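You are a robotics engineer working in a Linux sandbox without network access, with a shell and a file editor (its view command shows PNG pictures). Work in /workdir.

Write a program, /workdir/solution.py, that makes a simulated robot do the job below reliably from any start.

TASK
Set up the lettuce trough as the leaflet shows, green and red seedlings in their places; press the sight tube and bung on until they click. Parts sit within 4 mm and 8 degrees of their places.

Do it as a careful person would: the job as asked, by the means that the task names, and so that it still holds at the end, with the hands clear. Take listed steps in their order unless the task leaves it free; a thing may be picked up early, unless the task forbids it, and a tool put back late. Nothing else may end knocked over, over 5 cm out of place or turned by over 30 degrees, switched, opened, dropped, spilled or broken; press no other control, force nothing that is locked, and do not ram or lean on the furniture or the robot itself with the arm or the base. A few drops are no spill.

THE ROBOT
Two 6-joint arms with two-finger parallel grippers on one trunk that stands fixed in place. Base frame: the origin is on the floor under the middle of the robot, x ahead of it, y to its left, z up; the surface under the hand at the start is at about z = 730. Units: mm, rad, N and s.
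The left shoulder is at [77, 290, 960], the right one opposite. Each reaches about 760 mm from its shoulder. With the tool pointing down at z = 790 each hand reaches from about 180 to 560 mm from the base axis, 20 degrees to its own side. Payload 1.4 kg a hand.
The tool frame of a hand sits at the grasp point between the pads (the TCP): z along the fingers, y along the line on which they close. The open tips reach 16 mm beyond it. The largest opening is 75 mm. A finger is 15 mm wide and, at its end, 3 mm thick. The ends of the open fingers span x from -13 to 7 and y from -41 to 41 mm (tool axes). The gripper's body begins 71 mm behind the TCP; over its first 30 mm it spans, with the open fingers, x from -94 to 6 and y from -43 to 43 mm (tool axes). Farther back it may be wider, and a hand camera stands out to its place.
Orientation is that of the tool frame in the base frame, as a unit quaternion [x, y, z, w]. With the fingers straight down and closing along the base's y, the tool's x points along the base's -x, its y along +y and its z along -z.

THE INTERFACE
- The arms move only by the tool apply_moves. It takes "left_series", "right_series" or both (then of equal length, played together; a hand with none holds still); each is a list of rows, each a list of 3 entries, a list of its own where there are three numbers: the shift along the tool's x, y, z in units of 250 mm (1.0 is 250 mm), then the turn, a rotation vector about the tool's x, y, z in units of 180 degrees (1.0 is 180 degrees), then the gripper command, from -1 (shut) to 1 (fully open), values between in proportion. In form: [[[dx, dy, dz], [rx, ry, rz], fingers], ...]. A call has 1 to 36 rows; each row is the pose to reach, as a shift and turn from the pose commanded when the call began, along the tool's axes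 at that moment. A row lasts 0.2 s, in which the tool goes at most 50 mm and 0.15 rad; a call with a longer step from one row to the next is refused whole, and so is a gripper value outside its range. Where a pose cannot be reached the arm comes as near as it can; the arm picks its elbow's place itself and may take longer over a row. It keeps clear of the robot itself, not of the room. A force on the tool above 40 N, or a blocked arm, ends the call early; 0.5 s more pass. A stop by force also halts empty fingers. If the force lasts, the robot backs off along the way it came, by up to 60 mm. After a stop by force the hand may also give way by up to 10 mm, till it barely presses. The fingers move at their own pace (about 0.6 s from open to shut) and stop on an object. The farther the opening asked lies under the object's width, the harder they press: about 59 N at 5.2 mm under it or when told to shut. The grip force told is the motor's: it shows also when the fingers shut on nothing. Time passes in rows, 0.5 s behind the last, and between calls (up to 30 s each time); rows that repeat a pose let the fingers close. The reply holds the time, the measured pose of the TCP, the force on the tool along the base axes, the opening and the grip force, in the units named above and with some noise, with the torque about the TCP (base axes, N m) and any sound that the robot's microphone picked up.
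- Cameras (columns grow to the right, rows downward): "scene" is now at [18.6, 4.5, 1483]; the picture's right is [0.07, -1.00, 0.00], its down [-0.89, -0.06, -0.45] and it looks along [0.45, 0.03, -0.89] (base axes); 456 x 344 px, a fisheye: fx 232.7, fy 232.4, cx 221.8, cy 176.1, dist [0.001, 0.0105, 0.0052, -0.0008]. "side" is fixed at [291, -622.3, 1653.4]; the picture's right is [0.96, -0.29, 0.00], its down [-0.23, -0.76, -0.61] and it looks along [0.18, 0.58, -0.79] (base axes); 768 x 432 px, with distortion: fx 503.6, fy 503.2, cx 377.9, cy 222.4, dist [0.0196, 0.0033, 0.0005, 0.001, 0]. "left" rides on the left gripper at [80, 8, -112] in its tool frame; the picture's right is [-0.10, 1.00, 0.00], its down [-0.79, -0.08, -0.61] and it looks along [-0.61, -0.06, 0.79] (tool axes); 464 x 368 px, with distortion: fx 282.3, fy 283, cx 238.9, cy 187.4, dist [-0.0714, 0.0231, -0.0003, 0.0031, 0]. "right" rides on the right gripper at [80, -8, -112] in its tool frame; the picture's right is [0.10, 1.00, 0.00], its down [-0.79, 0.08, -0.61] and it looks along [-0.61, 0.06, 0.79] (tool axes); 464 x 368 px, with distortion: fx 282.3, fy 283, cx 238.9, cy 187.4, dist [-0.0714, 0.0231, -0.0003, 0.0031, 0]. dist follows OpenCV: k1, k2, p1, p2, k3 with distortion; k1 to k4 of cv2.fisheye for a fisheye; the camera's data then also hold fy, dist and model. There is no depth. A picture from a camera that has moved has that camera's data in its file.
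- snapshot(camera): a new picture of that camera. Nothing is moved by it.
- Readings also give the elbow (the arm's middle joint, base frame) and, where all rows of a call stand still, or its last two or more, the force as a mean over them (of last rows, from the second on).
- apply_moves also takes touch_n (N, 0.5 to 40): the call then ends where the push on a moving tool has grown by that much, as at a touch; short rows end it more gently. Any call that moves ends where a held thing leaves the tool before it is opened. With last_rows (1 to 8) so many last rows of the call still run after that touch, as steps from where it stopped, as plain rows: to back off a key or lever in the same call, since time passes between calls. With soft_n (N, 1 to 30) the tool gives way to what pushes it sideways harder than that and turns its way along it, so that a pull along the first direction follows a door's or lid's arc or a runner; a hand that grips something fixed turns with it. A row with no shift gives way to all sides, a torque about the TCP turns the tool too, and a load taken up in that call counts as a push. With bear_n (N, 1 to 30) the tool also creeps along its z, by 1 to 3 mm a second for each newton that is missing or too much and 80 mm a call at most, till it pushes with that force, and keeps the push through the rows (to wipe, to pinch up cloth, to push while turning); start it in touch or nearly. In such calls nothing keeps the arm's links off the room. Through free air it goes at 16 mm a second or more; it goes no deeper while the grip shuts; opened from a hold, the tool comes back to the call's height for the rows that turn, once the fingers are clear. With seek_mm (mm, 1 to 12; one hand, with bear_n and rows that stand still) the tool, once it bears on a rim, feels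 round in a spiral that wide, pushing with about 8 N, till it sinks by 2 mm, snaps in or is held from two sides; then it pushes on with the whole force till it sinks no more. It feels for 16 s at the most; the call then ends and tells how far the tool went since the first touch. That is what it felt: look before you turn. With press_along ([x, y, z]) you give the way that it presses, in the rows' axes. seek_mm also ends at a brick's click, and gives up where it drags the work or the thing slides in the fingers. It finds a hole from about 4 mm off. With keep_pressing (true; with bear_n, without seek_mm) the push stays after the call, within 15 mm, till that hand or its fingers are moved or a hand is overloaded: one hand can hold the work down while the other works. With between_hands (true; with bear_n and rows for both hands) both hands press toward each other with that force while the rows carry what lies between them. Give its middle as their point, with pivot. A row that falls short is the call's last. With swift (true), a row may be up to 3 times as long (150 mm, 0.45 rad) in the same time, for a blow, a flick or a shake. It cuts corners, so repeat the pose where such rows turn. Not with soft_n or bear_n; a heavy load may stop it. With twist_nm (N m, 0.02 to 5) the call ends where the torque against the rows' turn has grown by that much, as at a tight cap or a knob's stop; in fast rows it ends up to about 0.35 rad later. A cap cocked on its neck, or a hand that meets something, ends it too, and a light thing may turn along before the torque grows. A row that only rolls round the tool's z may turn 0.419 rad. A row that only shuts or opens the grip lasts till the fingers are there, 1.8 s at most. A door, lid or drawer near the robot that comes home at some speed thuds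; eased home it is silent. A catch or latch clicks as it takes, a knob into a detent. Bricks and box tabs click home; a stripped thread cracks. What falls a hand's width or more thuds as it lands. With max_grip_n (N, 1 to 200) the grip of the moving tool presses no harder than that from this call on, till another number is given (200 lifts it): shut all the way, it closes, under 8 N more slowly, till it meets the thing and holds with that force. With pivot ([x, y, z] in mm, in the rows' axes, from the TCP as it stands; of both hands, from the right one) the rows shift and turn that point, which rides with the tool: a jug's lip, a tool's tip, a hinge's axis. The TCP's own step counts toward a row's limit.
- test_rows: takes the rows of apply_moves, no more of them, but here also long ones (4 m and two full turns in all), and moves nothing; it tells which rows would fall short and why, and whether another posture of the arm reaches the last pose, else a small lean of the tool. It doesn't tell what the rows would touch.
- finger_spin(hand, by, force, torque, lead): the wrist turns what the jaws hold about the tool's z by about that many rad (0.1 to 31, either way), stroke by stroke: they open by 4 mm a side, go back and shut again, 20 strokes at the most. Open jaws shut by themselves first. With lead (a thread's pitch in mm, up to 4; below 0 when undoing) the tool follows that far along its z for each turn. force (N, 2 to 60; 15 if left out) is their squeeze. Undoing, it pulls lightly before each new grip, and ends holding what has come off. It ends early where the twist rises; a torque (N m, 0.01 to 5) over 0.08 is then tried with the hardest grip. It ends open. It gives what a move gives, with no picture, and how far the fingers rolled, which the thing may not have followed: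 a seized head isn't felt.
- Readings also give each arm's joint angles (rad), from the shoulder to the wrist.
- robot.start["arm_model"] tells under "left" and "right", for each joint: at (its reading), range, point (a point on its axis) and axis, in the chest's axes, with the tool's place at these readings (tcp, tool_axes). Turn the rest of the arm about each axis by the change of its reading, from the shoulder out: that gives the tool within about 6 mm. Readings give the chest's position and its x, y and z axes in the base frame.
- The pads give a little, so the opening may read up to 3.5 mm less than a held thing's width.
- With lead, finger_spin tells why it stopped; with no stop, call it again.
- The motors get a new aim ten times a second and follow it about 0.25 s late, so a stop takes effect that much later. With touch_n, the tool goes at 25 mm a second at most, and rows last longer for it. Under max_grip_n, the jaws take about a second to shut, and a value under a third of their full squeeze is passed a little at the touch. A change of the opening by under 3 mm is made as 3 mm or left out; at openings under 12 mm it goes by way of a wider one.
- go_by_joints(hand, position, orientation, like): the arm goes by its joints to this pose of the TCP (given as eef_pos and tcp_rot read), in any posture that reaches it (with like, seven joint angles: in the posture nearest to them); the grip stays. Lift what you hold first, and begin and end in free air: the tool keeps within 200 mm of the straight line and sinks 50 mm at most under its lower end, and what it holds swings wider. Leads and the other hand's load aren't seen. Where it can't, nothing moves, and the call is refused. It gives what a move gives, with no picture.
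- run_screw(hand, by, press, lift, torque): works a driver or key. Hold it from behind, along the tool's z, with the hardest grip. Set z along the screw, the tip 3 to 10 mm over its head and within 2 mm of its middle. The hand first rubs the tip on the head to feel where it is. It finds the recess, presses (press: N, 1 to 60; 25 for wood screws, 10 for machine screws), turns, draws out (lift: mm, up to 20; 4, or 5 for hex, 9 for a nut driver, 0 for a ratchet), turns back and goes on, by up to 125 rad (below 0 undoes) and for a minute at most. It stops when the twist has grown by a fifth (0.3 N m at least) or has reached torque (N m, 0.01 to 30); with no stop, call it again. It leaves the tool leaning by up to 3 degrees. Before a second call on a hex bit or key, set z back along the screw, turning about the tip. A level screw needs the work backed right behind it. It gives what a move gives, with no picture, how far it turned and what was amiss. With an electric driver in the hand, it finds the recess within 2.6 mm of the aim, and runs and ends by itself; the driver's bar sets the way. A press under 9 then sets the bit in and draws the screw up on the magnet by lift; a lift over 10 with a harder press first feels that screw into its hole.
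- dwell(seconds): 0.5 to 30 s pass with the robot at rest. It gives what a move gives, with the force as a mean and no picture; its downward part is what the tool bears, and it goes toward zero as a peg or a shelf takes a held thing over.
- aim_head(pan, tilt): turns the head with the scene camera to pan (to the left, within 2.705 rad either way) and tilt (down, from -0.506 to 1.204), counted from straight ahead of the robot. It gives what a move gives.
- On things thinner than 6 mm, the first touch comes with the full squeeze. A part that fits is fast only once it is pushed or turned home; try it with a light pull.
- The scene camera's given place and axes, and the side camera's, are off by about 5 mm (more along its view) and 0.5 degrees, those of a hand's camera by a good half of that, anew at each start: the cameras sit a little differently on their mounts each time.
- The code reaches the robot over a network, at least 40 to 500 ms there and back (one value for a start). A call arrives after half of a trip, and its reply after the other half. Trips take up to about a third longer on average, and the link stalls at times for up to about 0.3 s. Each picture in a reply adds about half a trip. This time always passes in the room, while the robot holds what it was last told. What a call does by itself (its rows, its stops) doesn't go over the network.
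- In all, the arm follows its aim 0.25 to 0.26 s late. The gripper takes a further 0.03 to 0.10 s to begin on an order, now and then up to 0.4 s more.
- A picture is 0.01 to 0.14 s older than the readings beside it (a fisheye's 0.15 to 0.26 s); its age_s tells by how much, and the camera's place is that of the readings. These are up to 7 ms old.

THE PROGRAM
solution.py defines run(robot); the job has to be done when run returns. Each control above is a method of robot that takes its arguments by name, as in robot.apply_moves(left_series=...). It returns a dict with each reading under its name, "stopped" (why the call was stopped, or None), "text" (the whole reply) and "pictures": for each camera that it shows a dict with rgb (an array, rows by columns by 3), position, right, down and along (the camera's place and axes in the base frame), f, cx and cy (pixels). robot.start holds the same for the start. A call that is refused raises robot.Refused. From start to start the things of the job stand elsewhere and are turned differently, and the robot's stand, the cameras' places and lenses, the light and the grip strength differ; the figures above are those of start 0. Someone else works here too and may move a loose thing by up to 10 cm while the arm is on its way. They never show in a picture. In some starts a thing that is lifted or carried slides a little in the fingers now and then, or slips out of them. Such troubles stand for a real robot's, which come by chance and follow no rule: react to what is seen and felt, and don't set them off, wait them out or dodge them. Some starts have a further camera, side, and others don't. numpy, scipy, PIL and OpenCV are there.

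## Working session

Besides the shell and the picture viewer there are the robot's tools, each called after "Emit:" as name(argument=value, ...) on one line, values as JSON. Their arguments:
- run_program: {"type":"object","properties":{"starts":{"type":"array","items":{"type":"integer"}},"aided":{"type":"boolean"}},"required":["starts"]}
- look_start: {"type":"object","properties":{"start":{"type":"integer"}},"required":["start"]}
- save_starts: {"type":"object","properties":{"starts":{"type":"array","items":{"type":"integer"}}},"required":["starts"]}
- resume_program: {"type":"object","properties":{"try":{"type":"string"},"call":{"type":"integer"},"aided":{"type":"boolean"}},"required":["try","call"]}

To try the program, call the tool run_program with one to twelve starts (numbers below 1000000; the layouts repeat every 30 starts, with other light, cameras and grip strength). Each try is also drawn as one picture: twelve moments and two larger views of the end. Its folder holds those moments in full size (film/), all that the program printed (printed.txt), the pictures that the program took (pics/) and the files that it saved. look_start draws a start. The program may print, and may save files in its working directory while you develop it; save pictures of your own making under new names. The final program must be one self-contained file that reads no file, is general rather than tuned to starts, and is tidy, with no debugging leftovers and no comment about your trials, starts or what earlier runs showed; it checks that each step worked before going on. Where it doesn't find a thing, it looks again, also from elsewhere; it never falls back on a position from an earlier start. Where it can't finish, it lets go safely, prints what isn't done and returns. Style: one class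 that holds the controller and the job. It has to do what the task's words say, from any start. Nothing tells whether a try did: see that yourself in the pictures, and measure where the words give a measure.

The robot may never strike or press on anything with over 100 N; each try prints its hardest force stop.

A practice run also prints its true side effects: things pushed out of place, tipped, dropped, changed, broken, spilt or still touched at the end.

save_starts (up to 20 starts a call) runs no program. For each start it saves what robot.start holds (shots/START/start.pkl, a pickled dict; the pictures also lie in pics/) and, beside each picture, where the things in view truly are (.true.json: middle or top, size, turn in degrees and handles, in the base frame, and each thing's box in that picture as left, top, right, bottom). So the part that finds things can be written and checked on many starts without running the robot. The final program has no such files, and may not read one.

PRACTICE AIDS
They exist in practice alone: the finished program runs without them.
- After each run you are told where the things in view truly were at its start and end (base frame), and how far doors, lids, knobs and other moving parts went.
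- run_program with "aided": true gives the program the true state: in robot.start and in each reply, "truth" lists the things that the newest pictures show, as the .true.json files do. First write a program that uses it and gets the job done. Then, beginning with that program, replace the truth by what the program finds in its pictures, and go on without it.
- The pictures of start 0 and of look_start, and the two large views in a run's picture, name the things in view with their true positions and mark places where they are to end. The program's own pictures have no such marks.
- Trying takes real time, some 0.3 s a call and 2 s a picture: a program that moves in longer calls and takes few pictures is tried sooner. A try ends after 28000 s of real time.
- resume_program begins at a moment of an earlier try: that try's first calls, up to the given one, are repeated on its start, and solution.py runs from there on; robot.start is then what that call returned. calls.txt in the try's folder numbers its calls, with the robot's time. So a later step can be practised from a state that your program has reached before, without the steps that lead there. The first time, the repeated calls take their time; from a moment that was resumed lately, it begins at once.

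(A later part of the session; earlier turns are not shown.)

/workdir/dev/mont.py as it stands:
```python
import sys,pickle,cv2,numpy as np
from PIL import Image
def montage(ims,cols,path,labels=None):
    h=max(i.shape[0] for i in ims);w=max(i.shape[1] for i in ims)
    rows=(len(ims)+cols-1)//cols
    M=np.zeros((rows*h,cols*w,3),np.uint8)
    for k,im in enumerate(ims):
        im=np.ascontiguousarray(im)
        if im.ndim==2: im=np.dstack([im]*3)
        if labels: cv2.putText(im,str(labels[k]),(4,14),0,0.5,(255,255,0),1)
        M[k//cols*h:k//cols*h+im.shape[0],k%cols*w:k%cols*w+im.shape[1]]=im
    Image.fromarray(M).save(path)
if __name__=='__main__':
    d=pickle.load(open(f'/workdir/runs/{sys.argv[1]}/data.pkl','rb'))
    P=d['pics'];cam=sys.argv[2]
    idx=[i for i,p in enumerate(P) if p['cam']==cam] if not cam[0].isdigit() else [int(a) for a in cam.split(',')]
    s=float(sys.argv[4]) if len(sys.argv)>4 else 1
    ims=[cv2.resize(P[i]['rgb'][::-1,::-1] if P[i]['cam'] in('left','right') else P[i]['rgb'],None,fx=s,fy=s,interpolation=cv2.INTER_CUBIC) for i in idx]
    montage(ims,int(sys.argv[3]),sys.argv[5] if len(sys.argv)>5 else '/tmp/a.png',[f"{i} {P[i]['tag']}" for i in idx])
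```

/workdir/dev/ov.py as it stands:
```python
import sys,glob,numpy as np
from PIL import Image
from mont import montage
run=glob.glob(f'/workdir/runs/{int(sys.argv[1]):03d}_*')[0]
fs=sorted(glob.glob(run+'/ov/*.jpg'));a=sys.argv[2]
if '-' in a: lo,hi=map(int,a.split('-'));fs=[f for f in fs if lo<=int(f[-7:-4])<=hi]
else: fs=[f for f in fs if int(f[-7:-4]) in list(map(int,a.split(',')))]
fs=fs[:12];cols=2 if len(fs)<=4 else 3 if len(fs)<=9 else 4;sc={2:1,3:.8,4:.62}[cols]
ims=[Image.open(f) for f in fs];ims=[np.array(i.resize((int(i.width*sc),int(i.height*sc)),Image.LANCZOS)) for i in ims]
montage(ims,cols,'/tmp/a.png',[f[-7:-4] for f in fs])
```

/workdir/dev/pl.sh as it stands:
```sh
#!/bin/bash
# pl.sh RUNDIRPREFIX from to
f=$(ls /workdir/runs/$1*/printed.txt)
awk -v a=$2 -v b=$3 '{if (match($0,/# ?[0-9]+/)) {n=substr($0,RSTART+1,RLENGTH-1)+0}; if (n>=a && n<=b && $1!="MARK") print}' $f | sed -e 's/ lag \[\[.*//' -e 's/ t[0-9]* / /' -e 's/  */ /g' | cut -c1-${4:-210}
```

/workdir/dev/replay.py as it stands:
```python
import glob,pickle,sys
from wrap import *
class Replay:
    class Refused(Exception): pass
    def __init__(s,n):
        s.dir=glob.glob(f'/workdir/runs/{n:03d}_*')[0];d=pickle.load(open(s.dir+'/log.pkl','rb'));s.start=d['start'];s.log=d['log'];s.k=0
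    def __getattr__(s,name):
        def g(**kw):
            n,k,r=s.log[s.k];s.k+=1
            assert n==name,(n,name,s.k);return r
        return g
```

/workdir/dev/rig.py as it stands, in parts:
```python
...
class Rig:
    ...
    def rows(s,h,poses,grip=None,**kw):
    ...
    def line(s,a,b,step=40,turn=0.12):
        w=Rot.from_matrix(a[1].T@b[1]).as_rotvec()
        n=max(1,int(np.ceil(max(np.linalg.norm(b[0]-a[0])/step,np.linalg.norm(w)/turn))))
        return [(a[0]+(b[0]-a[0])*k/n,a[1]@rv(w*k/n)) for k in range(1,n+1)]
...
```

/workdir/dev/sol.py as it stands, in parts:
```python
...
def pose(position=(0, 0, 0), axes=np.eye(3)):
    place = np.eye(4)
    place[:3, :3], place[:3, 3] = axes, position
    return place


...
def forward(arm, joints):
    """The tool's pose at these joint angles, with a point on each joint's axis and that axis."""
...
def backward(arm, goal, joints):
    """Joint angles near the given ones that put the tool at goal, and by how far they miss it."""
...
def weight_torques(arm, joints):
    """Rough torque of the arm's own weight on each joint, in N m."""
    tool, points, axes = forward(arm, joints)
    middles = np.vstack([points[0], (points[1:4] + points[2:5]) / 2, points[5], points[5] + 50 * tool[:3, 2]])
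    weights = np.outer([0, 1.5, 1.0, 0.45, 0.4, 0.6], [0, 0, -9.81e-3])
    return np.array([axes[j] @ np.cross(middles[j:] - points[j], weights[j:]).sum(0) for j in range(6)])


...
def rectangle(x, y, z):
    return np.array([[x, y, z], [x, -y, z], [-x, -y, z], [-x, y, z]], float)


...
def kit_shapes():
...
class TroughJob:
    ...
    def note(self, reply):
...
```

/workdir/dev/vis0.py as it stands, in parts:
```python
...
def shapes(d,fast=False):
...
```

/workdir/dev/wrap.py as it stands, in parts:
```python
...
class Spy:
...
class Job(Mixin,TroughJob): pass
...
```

View /workdir/runs/021_start1/film.png

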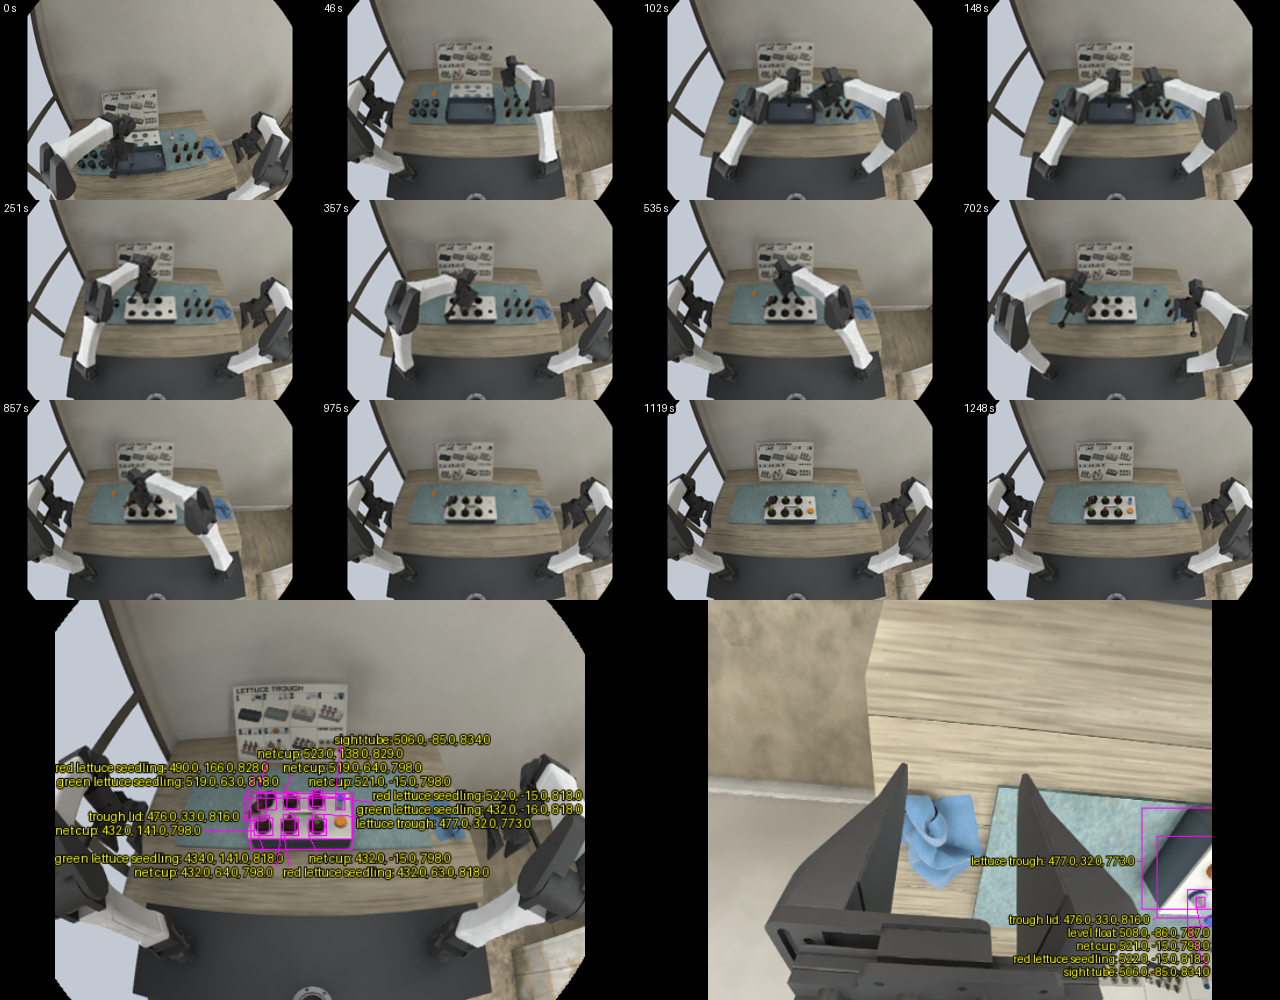

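```bash
cd /workdir/dev; ./pl.sh 021_start1 217 236; echo; ./pl.sh 021_start1 41 112 150; python3 - <<'E'
s=open('ov.py').read()
s=s.replace("run=glob.glob(f'/workdir/runs/{int(sys.argv[1]):03d}_*')[0]","run=glob.glob(f'/workdir/runs/{sys.argv[1]}*')[0]")
open('ov.py','w').write(s)
s=open('replay.py').read()
s=s.replace("glob.glob(f'/workdir/runs/{n:03d}_*')[0]","glob.glob(f'/workdir/runs/{n}*')[0]")
s+='''
def load(state,fresh=True):
    j=Job.__new__(Job);vars(j).update(pickle.load(open(glob.glob('/workdir/runs/'+state+'*')[0],'rb')))
    if fresh:
        j.shapes=kit_shapes()
        for t in j.things: t.form=j.shapes[t.kind]
    return j
'''
open('replay.py','w').write(s)
E
python3 ov.py 021_start1 219-236
```

```text
#217 look left jump [ 0.7 -0.9 0.3] 0.1 trou40:0.38 seed5:0.60 | cup true [-44. 109. 59.] tilt 0 err [-0.4 -0.3 1.3] lean 0.1
#217 misfit cup [-0.7 0.1 -0.4] lean 0.2 
#217 ==== END 7 OK
#217 ==== STEP 8 seedling red [ 44. 108. -21.]
#217 PLAN seedling [ 467.2 -197.2 740.1] yaw 14 tilt 44 room 18 real 396
#218 travel left [260. 450. 980.1] off [-0.7 0.2 -2. ] w 74.9
#219 travel right [ 461.3 -198.7 846. ] off [ 0.6 -1.1 -3.1] w 55.8
#220 look right jump [-1.2 0.1 -0.1] 0.4 | seedling true [ -23. -235. 38.] tilt 0 err [ 0.4 -0.4 0.5] lean 0.0
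#221 settle right off [-3.5 0.4 -2.5] ang 0.9
#222 look right jump [ 1.1 -0.4 0.9] 0.2 seed20:0.75 | seedling true [ -23. -235. 38.] tilt 0 err [ 0.4 -0.3 0.5] lean 0.0
#223 fingers (0, 6) w 30.0 f 7.6
#224 slide right off [ 0.5 -0.5 0.3] F [1.0, -0.6, 0.6] w 30.4
#225 look right jump [0.7 0.7 0.4] 0.1 cup16:0.75 seed43:0.74 | seedling true [ -23. -235. 64.] tilt 0 err [ 1.6 -0. -0.5] lean 1.3
#226 travel right [526.5 140.9 887.5] off [-0.4 -0.6 1.1] w 30.4
#227 look right jump [ 2.2 -1.5 -0.9] 0.4 seed40:0.82 | seedling true [ 45. 105. 139.] tilt 2 err [ 1.6 1.5 -1.1] lean 0.6
#227 misfit seedling [ 2.6 -1.9 59.3] lean 0.8 
#228 settle right off [-4.5 -1.4 -7.6] ang 0.9
#229 look right jump [ 0.9 -0.2 0.2] 0.1 seed26:0.58 | seedling true [ 42. 102. 119.] tilt 3 err [ 1.1 2.1 -1.3] lean 1.2
#229 misfit seedling [-1.9 -5. 39.1] lean 1.1 
#230 settle right off [-0.6 -0.7 0.7] ang 0.2
#231 look right jump [-0.5 1.1 -0.3] 0.3 seed40:0.60 | seedling true [ 42. 107. 127.] tilt 2 err [ 1.8 2. -1.5] lean 0.5
#231 misfit seedling [-0.9 0.4 47. ] lean 0.3 
#232 slide right off [-1.2 0.5 -6.5] F [2.9, 2.0, 0.9] w 30.4
#233 look right jump [ 0.1 1.3 -0. ] 0.3 seed6:0.50 | seedling true [ 42. 107. 85.] tilt 2 err [ 1.6 1.8 -0.6] lean 0.9
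#233 misfit seedling [-1.1 -0. 5.9] lean 0.8 
#234 fingers (44.4, 6) w 36.0 f 0.0
#235 slide right off [-7.9 -0.9 0.5] F [-0.1, 0.0, -1.1] w 36.3
#236 look right jump [-0.1 1.5 0.3] 0.3 cup24:0.08 seed7:0.14 LOST cup | seedling true [ 38. 102. 143.] tilt 6 err [ 6. 7.5 -63.6] lean 0.9
#236 misfit seedling [-0.2 0.4 0.8] lean 0.9 
#236 ==== END 8 OK

#41 look right jump [ 0.5 0.5 -0.2] 0.3 trou103:0.80 | float true [ 30. -118. 48.] tilt 0 err [0.7 0.3 0.7] lean 0.3
#41 misfit float [0.9 0.5 0.7] lean 0.3 
#41 ==== END 0 OK
#41 ==== STEP 1 lid None [ 0. 0. 61.5]
#41 PLAN lid [663.1 38.8 737.7] yaw 0 tilt 44 room 14 real 79
#42 travel right [ 423.8 -133.6 906.1] off [ 1. -0.4 2.2] w 74.6
#43 travel left [657. 38.8 828.7] off [ 1.9 -0.7 2.2] w 74.9
#44 look right jump [0.1 1. 0.9] 0.3 trou113:0.67 cup4:0.75 cup8:0.75 fing64:0.81 fing67:0.99 cup12:0.75 | lid true [174. -1. 16.] tilt 0 err [0.1 0.7
#45 look left jump [1.2 3.7 0. ] 0.9 fing67:0.94 fing64:1.00 | lid true [174. -1. 16.] tilt 0 err [0.1 0.7 0.5] lean 0.0
#46 settle left off [ 3.6 -1.3 3.1] ang 0.5
#47 look right jump [ 0.3 0.6 -0.1] 0.2 trou113:0.70 cup13:0.77 cup4:0.50 cup8:0.75 fing64:0.80 fing67:0.97 | lid true [174. -1. 16.] tilt 0 err [0.2 
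#48 look left jump [ 0.4 1.3 -0.3] 0.5 fing67:0.97 fing64:1.00 | lid true [174. -1. 16.] tilt 0 err [0.2 0.7 0.5] lean 0.0
#49 slide left off [-0.2 1.9 5.4] F [-1.7, 1.1, 1.0] w 74.9
#50 look right jump [0.5 0.6 0.2] 0.1 trou110:0.66 cup12:0.75 cup4:0.75 cup8:0.50 fing64:0.86 fing67:0.97 | lid true [174. -1. 16.] tilt 0 err [0.2 0.
#51 look left jump [ 1.1 -0.5 0.6] 0.1 fing5:1.00 | lid true [174. -1. 16.] tilt 0 err [0.2 0.7 0.5] lean 0.0
#52 settle left off [-0.3 2.4 0.8] ang 0.4
#53 look right jump [0.4 0.5 0.2] 0.1 trou114:0.72 cup12:0.75 cup4:0.50 cup8:0.50 fing64:0.84 fing67:0.97 | lid true [173. 0. 16.] tilt 0 err [ 1.2 -0
#54 look left jump [ 1.3 -1.6 1.2] 0.1 fing67:0.96 fing64:1.00 | lid true [173. 0. 16.] tilt 0 err [ 1.1 -0.2 0.5] lean 0.0
#55 slide left off [ 4. -0.3 8. ] F [-3.9, 1.3, 1.1] w 74.9
#56 look right jump [0.5 0.5 0.2] 0.1 trou110:0.66 cup12:0.75 cup5:0.60 cup8:0.62 fing64:0.88 fing67:0.97 | lid true [173. 0. 16.] tilt 0 err [ 1.1 -0
#57 look left jump [ 0.8 -0.2 0.8] 0.1 fing7:0.86 fing5:1.00 | lid true [173. 0. 16.] tilt 0 err [ 1.1 -0.2 0.5] lean 0.0
#58 settle left off [ -2.2 4.3 -11. ] ang 1.1
#59 look right jump [0.5 0.5 0.2] 0.1 trou113:0.60 cup12:0.67 cup5:0.60 cup8:0.50 fing64:0.75 fing67:0.99 | lid true [173. 0. 16.] tilt 0 err [ 1.1 -0
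#60 look left jump [ 1.3 -0.7 0.8] 0.1 fing68:0.94 fing64:1.00 trou31:0.71 | lid true [173. 0. 16.] tilt 0 err [ 0.4 -0.5 0.5] lean 0.0
#61 settle left off [-1.8 -1.8 2.7] ang 0.3
#62 look right jump [ 0.8 0.4 -0. ] 0.1 trou114:0.68 cup12:0.75 cup5:0.60 cup8:0.50 fing64:0.80 fing67:0.99 | lid true [173. 0. 16.] tilt 0 err [0.9 0
#63 look left jump [ 0.3 -1.4 1.6] 0.2 fing68:0.93 fing64:1.00 | lid true [173. 0. 16.] tilt 0 err [0.8 0.3 0.5] lean 0.0
#64 settle left off [-0.8 -2. 0.8] ang 0.3
#64 ==== END 1 FAILED
#64 ==== STEP 1 lid None [ 0. 0. 61.5]
#64 PLAN lid [663.2 38.9 738.4] yaw 0 tilt 44 room 14 real 109
#65 travel right [ 424. -133.9 906.8] off [ 1.5 -1.5 3.4] w 74.6
#66 travel left [657.1 38.9 829.4] off [ 0.3 -0.9 -2.8] w 74.9
#67 look right jump [ 0.2 0.6 -0.2] 0.2 trou113:0.66 cup12:0.75 cup5:0.60 cup8:0.50 fing64:0.80 fing67:0.99 | lid true [173. 0. 16.] tilt 0 err [0.9 0
#68 look left jump [ 0.6 -0.6 0.5] 0.1 trou7:0.00 fing67:0.99 fing64:1.00 | lid true [173. 0. 16.] tilt 0 err [0.8 0.4 0.5] lean 0.0
#69 settle left off [-1.4 2.1 -4.9] ang 0.8
#70 look right jump [0.4 0.4 0. ] 0.2 trou113:0.70 cup12:0.75 cup4:0.50 cup8:0.50 fing64:0.78 fing67:0.97 | lid true [173. 0. 16.] tilt 0 err [0.8 0.4
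#71 look left jump [ 0.8 -0.5 0.6] 0.1 trou14:0.21 fing68:0.96 fing64:0.98 | lid true [173. 0. 16.] tilt 0 err [0.8 0.4 0.5] lean 0.0
#72 settle left off [ 1.1 1.3 -2.1] ang 0.3
#73 look right jump [0.3 0.4 0.2] 0.2 trou113:0.64 cup12:0.67 cup5:0.60 cup8:0.50 fing64:0.81 fing67:1.00 | lid true [173. 0. 16.] tilt 0 err [0.8 0.4
#74 look left jump [0.8 0.2 0.8] 0.0 fing68:0.99 fing64:1.00 | lid true [173. 0. 16.] tilt 0 err [0.8 0.4 0.5] lean 0.0
#75 settle left off [ 0.7 1.4 -0.1] ang 0.2
#76 look right jump [0.6 0.4 0.1] 0.2 trou113:0.67 cup12:0.75 cup4:0.50 cup8:0.50 fing64:0.80 fing67:0.97 | lid true [173. 0. 16.] tilt 0 err [0.8 0.4
#77 look left jump [ 1.4 -0.2 1.1] 0.1 fing68:0.96 fing64:1.00 | lid true [173. 0. 16.] tilt 0 err [0.8 0.4 0.5] lean 0.0
#78 settle left off [ 2.5 -2.4 6.1] ang 0.8
#79 look right jump [0.4 0.8 0.2] 0.1 trou114:0.69 cup12:0.75 cup5:0.60 cup8:0.50 fing64:0.83 fing67:0.97 | lid true [173. 0. 16.] tilt 0 err [0.8 0.4
#80 look left jump [0.9 0.1 0.9] 0.1 fing67:0.93 fing64:0.98 | lid true [173. 0. 16.] tilt 0 err [0.8 0.4 0.5] lean 0.0
#81 settle left off [-1.1 0. -1. ] ang 0.5
#82 look right jump [0.4 0.8 0.1] 0.1 trou113:0.73 cup12:0.75 cup4:0.75 cup8:0.50 fing64:0.80 fing67:0.97 | lid true [173. 0. 16.] tilt 0 err [0.8 0.5
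#83 look left jump [ 0.9 -0.3 0.9] 0.1 fing68:0.94 fing64:0.98 | lid true [173. 0. 16.] tilt 0 err [0.8 0.5 0.5] lean 0.0
#84 slide left off [ 0. -0.1 -0.9] F [1.4, 0.0, -0.1] w 74.9
#85 look right jump [0.3 0.8 0.1] 0.1 trou110:0.64 cup12:0.58 cup4:0.50 cup8:0.62 fing64:0.86 fing67:0.97 | lid true [173. 0. 16.] tilt 0 err [0.9 0.5
#86 look left jump [ 0.8 -0.4 0.7] 0.0 | lid true [173. 0. 16.] tilt 0 err [0.9 0.5 0.5] lean 0.0
#87 fingers (0, 200) w 69.6 f 52.4
#88 slide left off [ -1. 0.9 -11. ] F [4.3, -3.4, -2.4] w 69.6
#89 look right jump [0.1 0.8 0.4] 0.1 trou110:0.58 lid45:1.00 cup12:0.58 cup4:0.50 cup8:0.50 fing64:0.84 fing67:0.99 | lid true [171. 0. 28.] tilt 0 e
#90 look left jump [ 0.8 -0.1 -0. ] 0.2 | lid true [171. 0. 28.] tilt 0 err [2.1 0.3 1.4] lean 0.9
#91 travel left [483.4 37.9 873.5] off [ 0. 0.4 -5.4] w 69.6
#92 look right jump [0.3 0.4 0.2] 0.1 trou85:0.64 lid165:0.96 fing64:0.70 fing67:0.97 | lid true [ -1. 3. 117.] tilt 1 err [0.5 0. 1.5] lean 0.8
#93 look left jump [1.9 0.7 1.3] 0.3 floa9:0.22 lid180:0.90 | lid true [ -1. 3. 117.] tilt 1 err [1.2 0.2 1.7] lean 0.8
#93 misfit lid [ 0.4 3.1 40.7] lean 0.8 yaw -0.3
#94 settle left off [ 1.5 -1.4 4.2] ang 0.9
#95 look right jump [ 0.1 0.6 -0.2] 0.1 trou83:0.61 lid163:0.99 cup4:0.50 fing64:0.66 fing67:0.97 | lid true [ 2. -1. 114.] tilt 1 err [ 0.2 -0.3 1.4]
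#96 look left jump [1.1 0.3 0.3] 0.1 floa8:0.38 lid180:0.92 | lid true [ 2. -1. 114.] tilt 1 err [ 1.2 -0.1 1.6] lean 0.9
#96 misfit lid [ 3.3 -1.3 37.6] lean 0.9 yaw -0.1
#97 settle left off [ 2. -2. 4.9] ang 1.0
#98 look right jump [0.1 0.6 0. ] 0.1 trou84:0.64 lid165:0.99 cup4:0.50 fing64:0.67 fing67:0.97 | lid true [ 2. -2. 115.] tilt 1 err [ 0.5 -0.3 0.5] l
#99 look left jump [0.8 0.1 0.6] 0.1 floa10:0.60 lid181:0.93 | lid true [ 2. -2. 115.] tilt 1 err [ 1.3 -0.1 1. ] lean 1.0
#99 misfit lid [ 3.5 -2.3 38. ] lean 1.0 yaw -0.1
#100 settle left off [ 0.3 -0.8 3.7] ang 0.6
#101 look right jump [0.2 0.7 0.1] 0.1 trou84:0.67 lid168:0.99 fing64:0.69 fing67:0.97 | lid true [ 0. -1. 113.] tilt 1 err [ 0.6 -0. 1.1] lean 0.7
#102 look left jump [0.7 0.1 0.6] 0.2 floa7:0.43 lid181:0.93 | lid true [ 0. -1. 113.] tilt 1 err [ 1.2 -0.1 1.3] lean 0.6
#102 misfit lid [ 1.3 -1.3 36.4] lean 0.6 yaw -0.1
#103 slide left off [ 0.6 -0.2 0.7] F [-2.0, -0.4, -1.4] w 69.6
#104 look right jump [ 0. 0.7 -0.1] 0.1 trou74:0.61 lid199:0.96 cup4:0.75 fing64:0.62 fing67:0.97 | lid true [ 0. -1. 79.] tilt 0 err [0.9 0.5 0.8] le
#105 look left jump [ 0.9 -0.2 0.8] 0.1 lid174:1.00 | lid true [ 0. -1. 79.] tilt 0 err [1.8 0.1 1.5] lean 0.1
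#105 misfit lid [ 1.8 -0.9 2.5] lean 0.1 yaw -0.0
#105 misfit lid [ 1.8 -0.9 2.5] lean 0.1 yaw -0.0
#107 look right jump [0. 0.7 0.4] 0.1 trou73:0.55 lid199:0.97 cup4:0.75 fing64:0.64 fing67:0.97 | lid true [ 0. 0. 78.] tilt 0 err [-0.3 0.6 0.7] lean
#108 look left jump [ 0.9 -0.3 0.4] 0.1 lid173:0.99 | lid true [ 0. 0. 78.] tilt 0 err [0.6 0.2 1.2] lean 0.2
#108 misfit lid [0.6 0.2 1.2] lean 0.2 yaw -0.1
#109 fingers (75.0, 200) w 74.9 f 0.0
#110 slide left off [-3.5 1.7 -5.9] F [-1.4, 0.5, -1.1] w 74.9
#111 look right jump [0.2 0.6 0.1] 0.1 trou73:0.56 cup12:0.67 cup4:0.50 cup7:0.43 fing64:0.69 fing67:0.97 | lid true [ 0. 0. 77.] tilt 0 err [0. 0.5 1
#112 look left jump [1. 0.6 0.7] 0.1 fing68:0.99 fing64:1.00 | lid true [ 0. 0. 77.] tilt 0 err [0. 0.4 1.6] lean 0.3
#112 misfit lid [-0. 0.4 0.6] lean 0.3 yaw -0.0
#112 ==== END 1 OK
#112 ==== STEP 2 cup None [ 44. -48. -23.]
#112 PLAN cup [465.1 272.8 739.4] yaw 46 tilt 23 room 15 real 188
```

View /tmp/a.png

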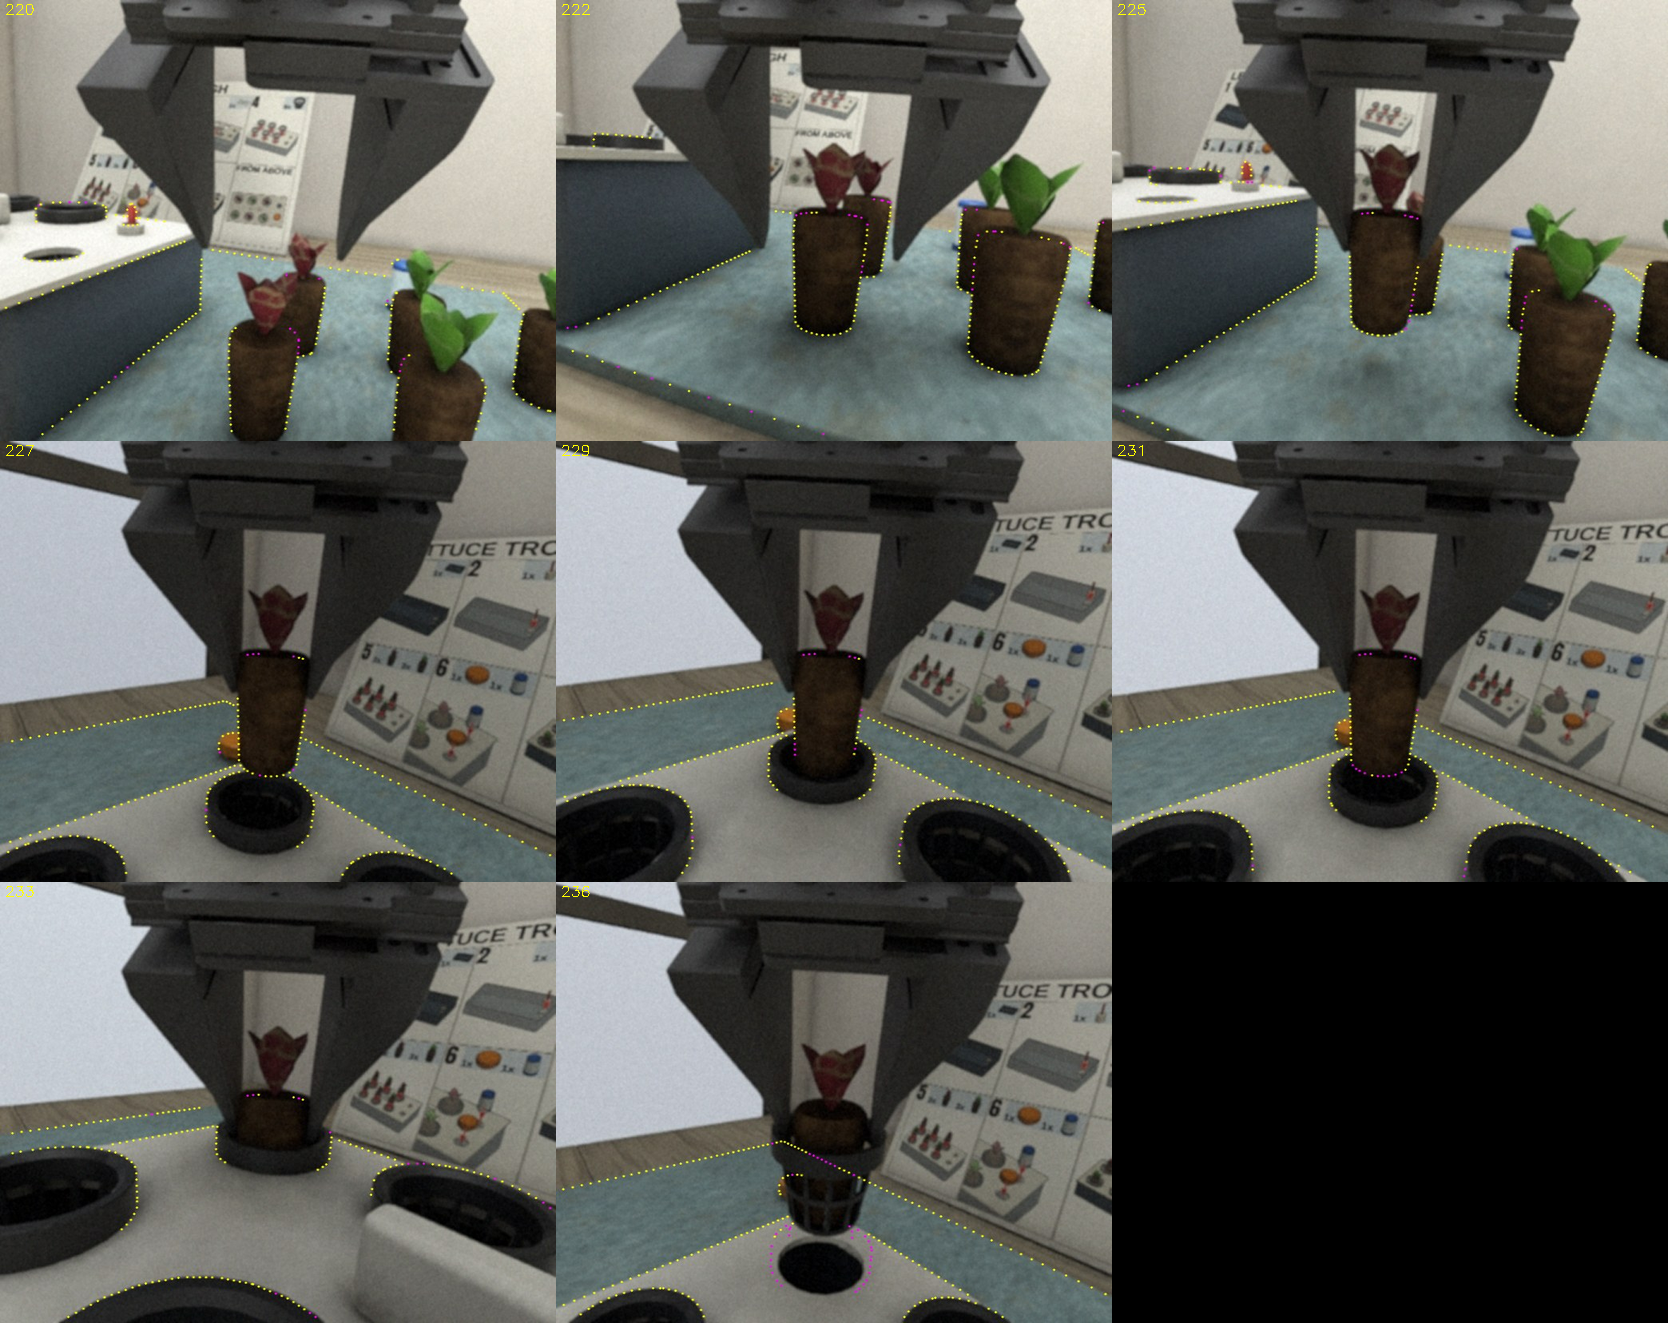

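```bash
cd /workdir/dev; cat > t_lag.py <<'E'
from replay import *
np.set_printoptions(precision=1)
def extract(run):
    R=Replay(run);j=Job(Spy(R,[]));out=[]
    for n,(name,kw,r) in enumerate(R.log):
        if name=='go_by_joints':
            a=getattr(j,kw['hand']);a.command=pose(kw['position'],Rotation.from_quat(kw['orientation']).as_matrix());j.note(r)
        if name!='apply_moves': continue
        side='left' if 'left_series' in kw else 'right';arm=getattr(j,side);rows=kw[side+'_series'];q0=arm.joints;q=q0;qs=[backward(arm,arm.command,q)[0]]
        for row in rows:
            cmd=arm.command@pose(np.array(row[0])*250,rot(np.array(row[1])*np.pi));q=backward(arm,cmd,q)[0];qs.append(q)
        j.note(r);arm.command=forward(arm,arm.joints)[0] if r['stopped'] else cmd
        out.append(dict(n=n+1,side=side,q0=q0,qs=np.array(qs),q=arm.joints,tau=weight_torques(arm,arm.joints),w=arm.width,stopped=r['stopped'],F=r[side+'_wrist_force'],T=r[side+'_ft_torque']))
    return out
if __name__=='__main__':
    for run in sys.argv[1:]: pickle.dump(extract(run),open(f'/tmp/lag_{run}.pkl','wb'))
E
python3 t_lag.py 021_start1 021_start0; cat > t_lag2.py <<'E'
import pickle,sys,numpy as np
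import matplotlib;matplotlib.use('Agg');import matplotlib.pyplot as plt
D=pickle.load(open(f'/tmp/lag_{sys.argv[1]}.pkl','rb'))
fig,ax=plt.subplots(2,6,figsize=(24,10))
for a,side in enumerate(('left','right')):
  for k in range(6):
    P=[]
    for d in D:
        qs=d['qs']
        if d['side']!=side or d['stopped'] or len(qs)<6 or np.abs(qs[-2]-qs[-3]).max()>1e-3 or (side=='left' and 87<d['n']<109): continue
        lead=np.sign(qs[-2,k]-qs[-1,k]);step=(qs[-4,k]-qs[-5,k])*lead
        if abs(qs[-2,k]-qs[-1,k])<.002 or abs(d['q'][k]-d['q0'][k])<.0 : continue
        P.append((d['tau'][k] if k in(1,2,3) else d['q'][k],(qs[-2,k]-d['q'][k])*1000,lead,step*1000))
    P=np.array(P)
    for s,m in((1,'^'),(-1,'v')):
        p=P[P[:,2]==s];sc=ax[a,k].scatter(p[:,0],p[:,1],c=np.clip(p[:,3],0,30),marker=m,cmap='jet',vmin=0,vmax=30)
    ax[a,k].set_ylim(-45,45);ax[a,k].grid();ax[a,k].set_title(f'{side} j{k}')
plt.colorbar(sc);plt.tight_layout();plt.savefig('/tmp/a.png',dpi=75)
E
python3 t_lag2.py 021_start1
```

```text
Traceback (most recent call last):
  File "/workdir/dev/t_lag2.py", line 2, in <module>
    import matplotlib;matplotlib.use('Agg');import matplotlib.pyplot as plt
    ^^^^^^^^^^^^^^^^^
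ModuleNotFoundError: No module named 'matplotlib'
```

View /tmp/a.png

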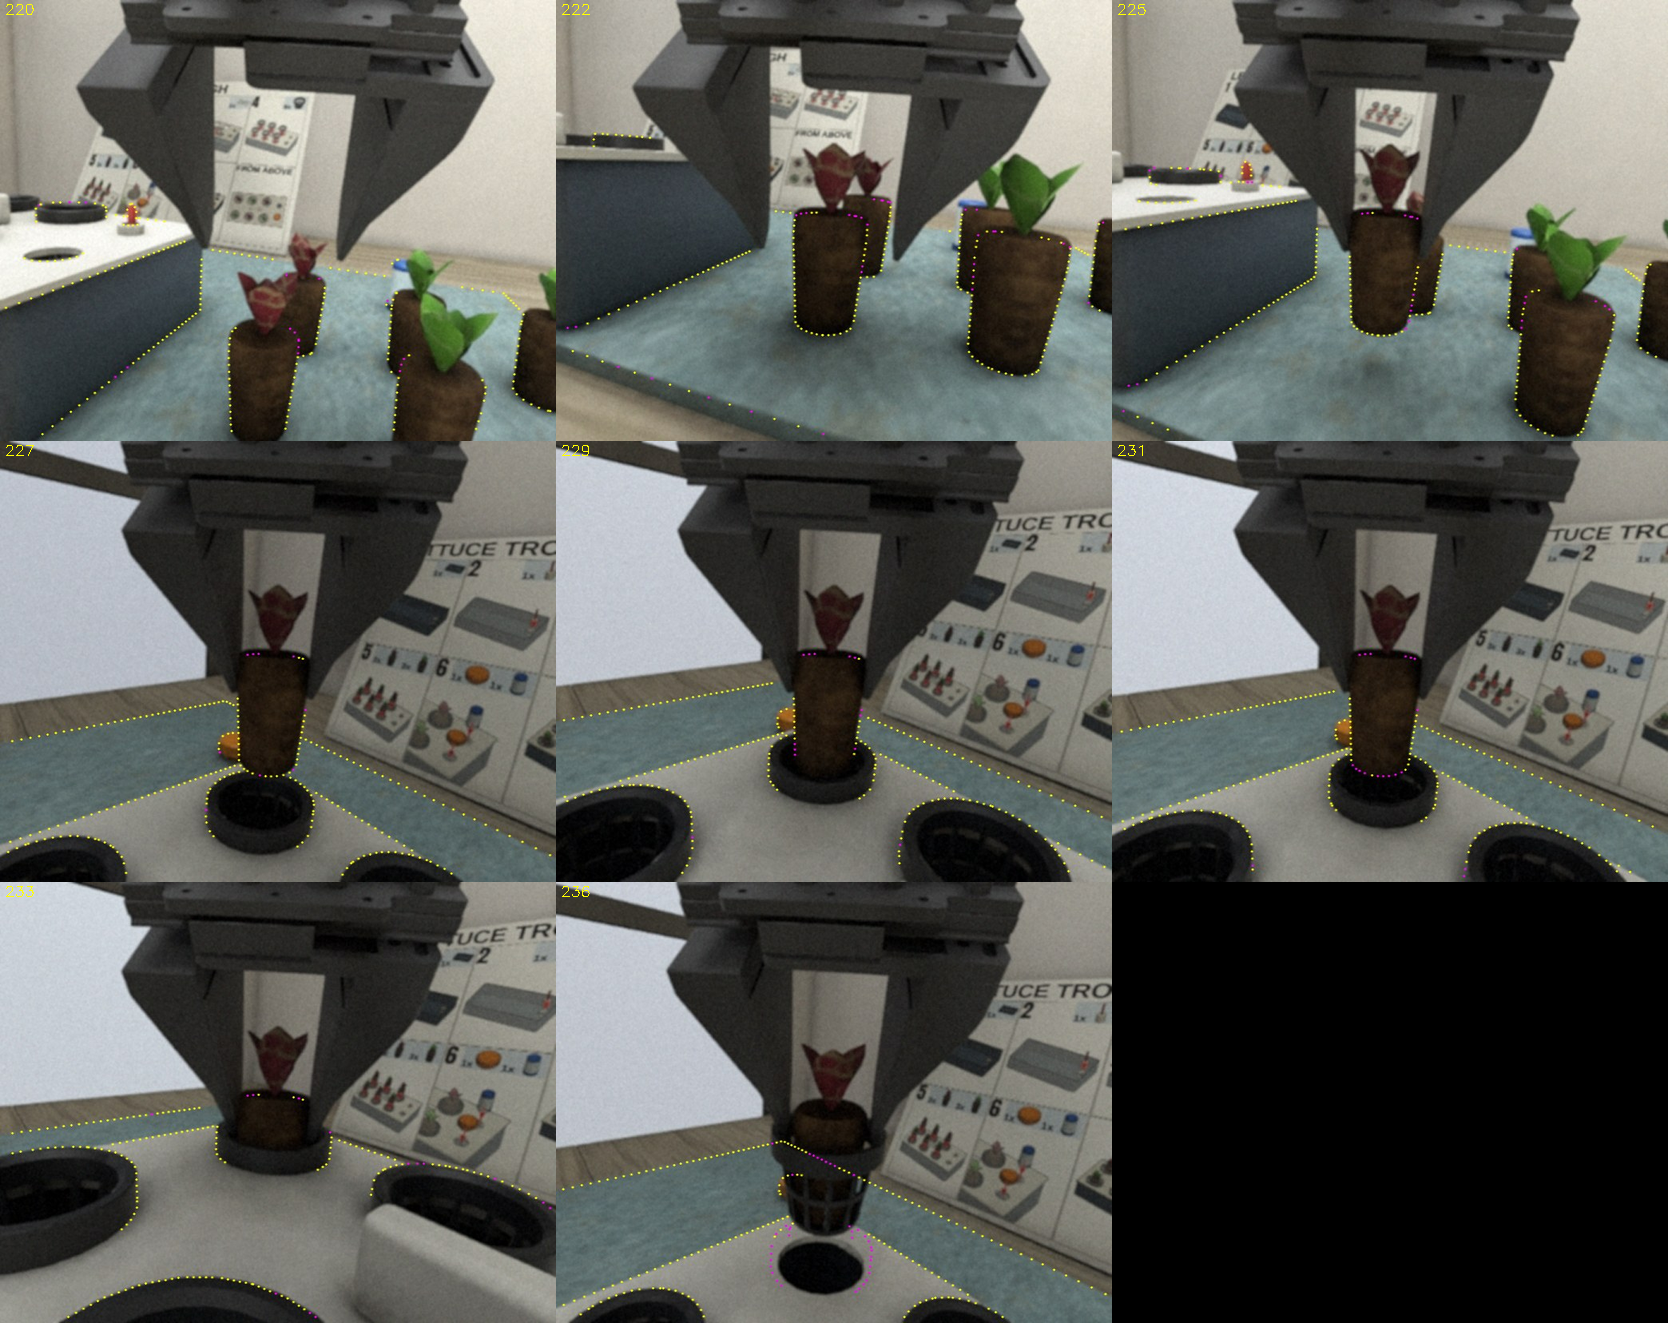

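```bash
cd /workdir/dev; cat > plot.py <<'E'
import numpy as np,cv2
def panel(pts,title,yl=(-45,45),W=300,H=300,xl=None):
    im=np.full((H,W,3),255,np.uint8);pts=np.array(pts,float)
    if len(pts):
        x0,x1=xl or (pts[:,0].min()-1e-6,pts[:,0].max()+1e-6)
        for y in range(int(yl[0]//10*10),int(yl[1])+1,10):
            v=int(H-1-(y-yl[0])/(yl[1]-yl[0])*(H-1));cv2.line(im,(0,v),(W,v),(150,150,150) if y==0 else (225,225,225))
        for x,y,s,c in pts:
            col=cv2.applyColorMap(np.uint8([[np.clip(c,0,1)*255]]),cv2.COLORMAP_JET)[0,0].tolist()
            cv2.drawMarker(im,(int(8+(x-x0)/(x1-x0)*(W-16)),int(H-1-(y-yl[0])/(yl[1]-yl[0])*(H-1))),col,cv2.MARKER_TRIANGLE_UP if s>0 else cv2.MARKER_TILTED_CROSS,6,1)
        title+=' [%.2f %.2f]'%(x0,x1)
    cv2.putText(im,title,(4,12),0,.4,(0,0,0));cv2.rectangle(im,(0,0),(W-1,H-1),(0,0,0));return im
def save(rows): cv2.imwrite('/tmp/a.png',np.vstack([np.hstack(r) for r in rows]))
E
cat > t_lag2.py <<'E'
import pickle,sys,numpy as np
from plot import *
D=pickle.load(open(f'/tmp/lag_{sys.argv[1]}.pkl','rb'));rows=[]
for mode in (0,1):
 for a,side in enumerate(('left','right')):
  row=[]
  for k in range(6):
    P=[]
    for d in D:
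        qs=d['qs']
        if d['side']!=side or d['stopped'] or len(qs)<6 or np.abs(qs[-2]-qs[-3]).max()>1e-3 or (side=='left' and 87<d['n']<109): continue
        lead=np.sign(qs[-2,k]-qs[-1,k]);step=max((qs[-4,k]-qs[-5,k])*lead,(qs[-5,k]-qs[-6,k])*lead)
        if abs(qs[-2,k]-qs[-1,k])<.002: continue
        P.append((d['tau'][k] if k in(1,2,3) and not mode else d['q'][k],(qs[-2,k]-d['q'][k])*1000,lead,step*1000/30))
    row.append(panel(P,f'{side} j{k} '+('q' if mode or k not in (1,2,3) else 'tau')))
  rows.append(row)
save(rows)
E
python3 t_lag2.py 021_start1
```

```text
(no output)
```

View /tmp/a.png

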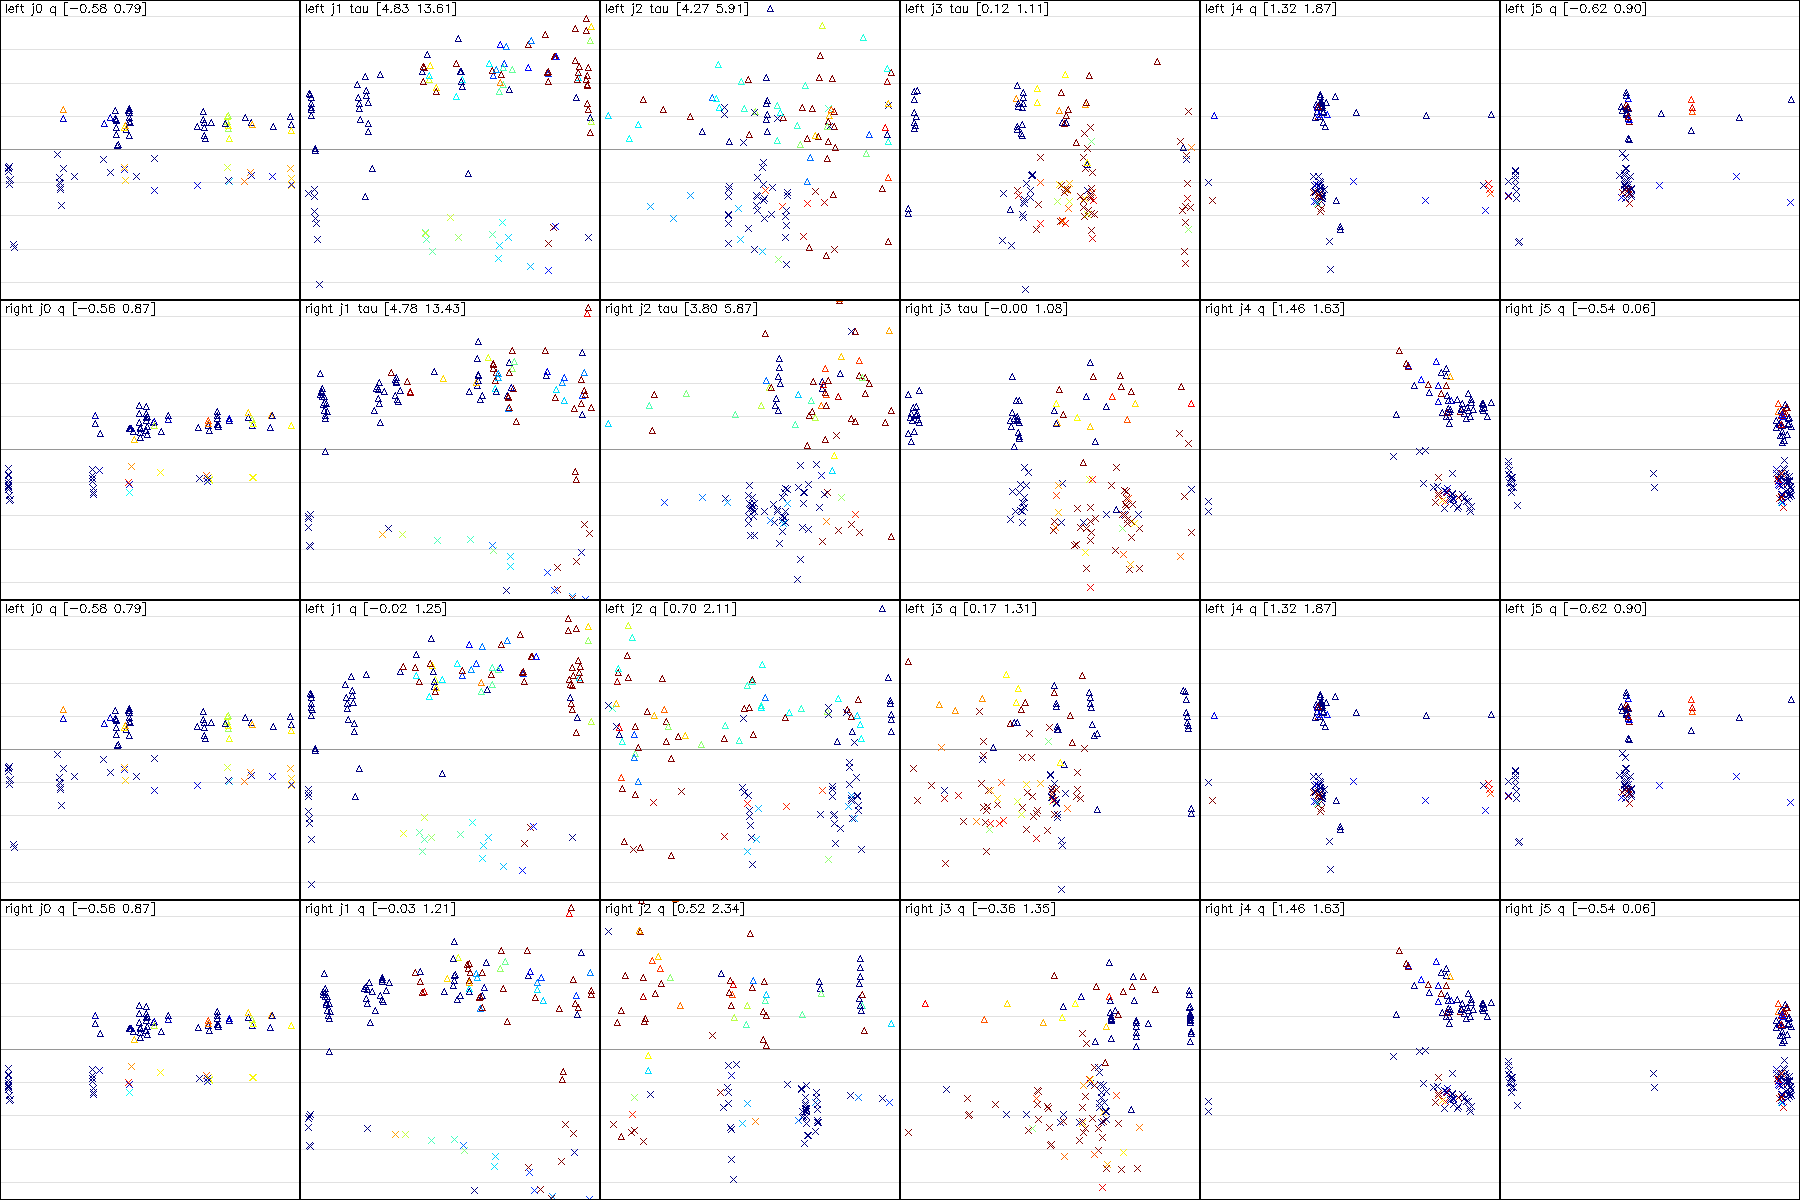

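```bash
cd /workdir/dev; cat > t_lag3.py <<'E'
from replay import *
from plot import *
run=sys.argv[1]
D=pickle.load(open(f'/tmp/lag_{run}.pkl','rb'));R=Replay(run);j=Job(Spy(R,[]));rows=[]
for mode in (0,1):
 for side in ('left','right'):
  arm=getattr(j,side);P=[]
  for d in D:
    if d['side']!=side: continue
    r=R.log[d['n']-1][2];qr=np.array(r[side+'_joint angles'])[JOINTS]
    tool,pts,axes=forward(arm,d['q'])
    tau=np.cross(axes,tool[:3,3]-pts)@d['F']+axes@d['T']*1000
    e=(d['qs'][-1]-d['q'])+tau/STIFFNESS if mode==0 else qr-d['q']
    P.append((d['n'],e*1000,(d['q'][0]*arm.sign+.7)/1.4))
  rows.append([panel([(n,e[k],1,c) for n,e,c in P],f'{side} j{k} '+('cmd-forcecmd' if mode==0 else 'read-derived'),(-30,30)) for k in range(6)])
save(rows)
E
python3 t_lag3.py 021_start1
```

```text
(no output)
```

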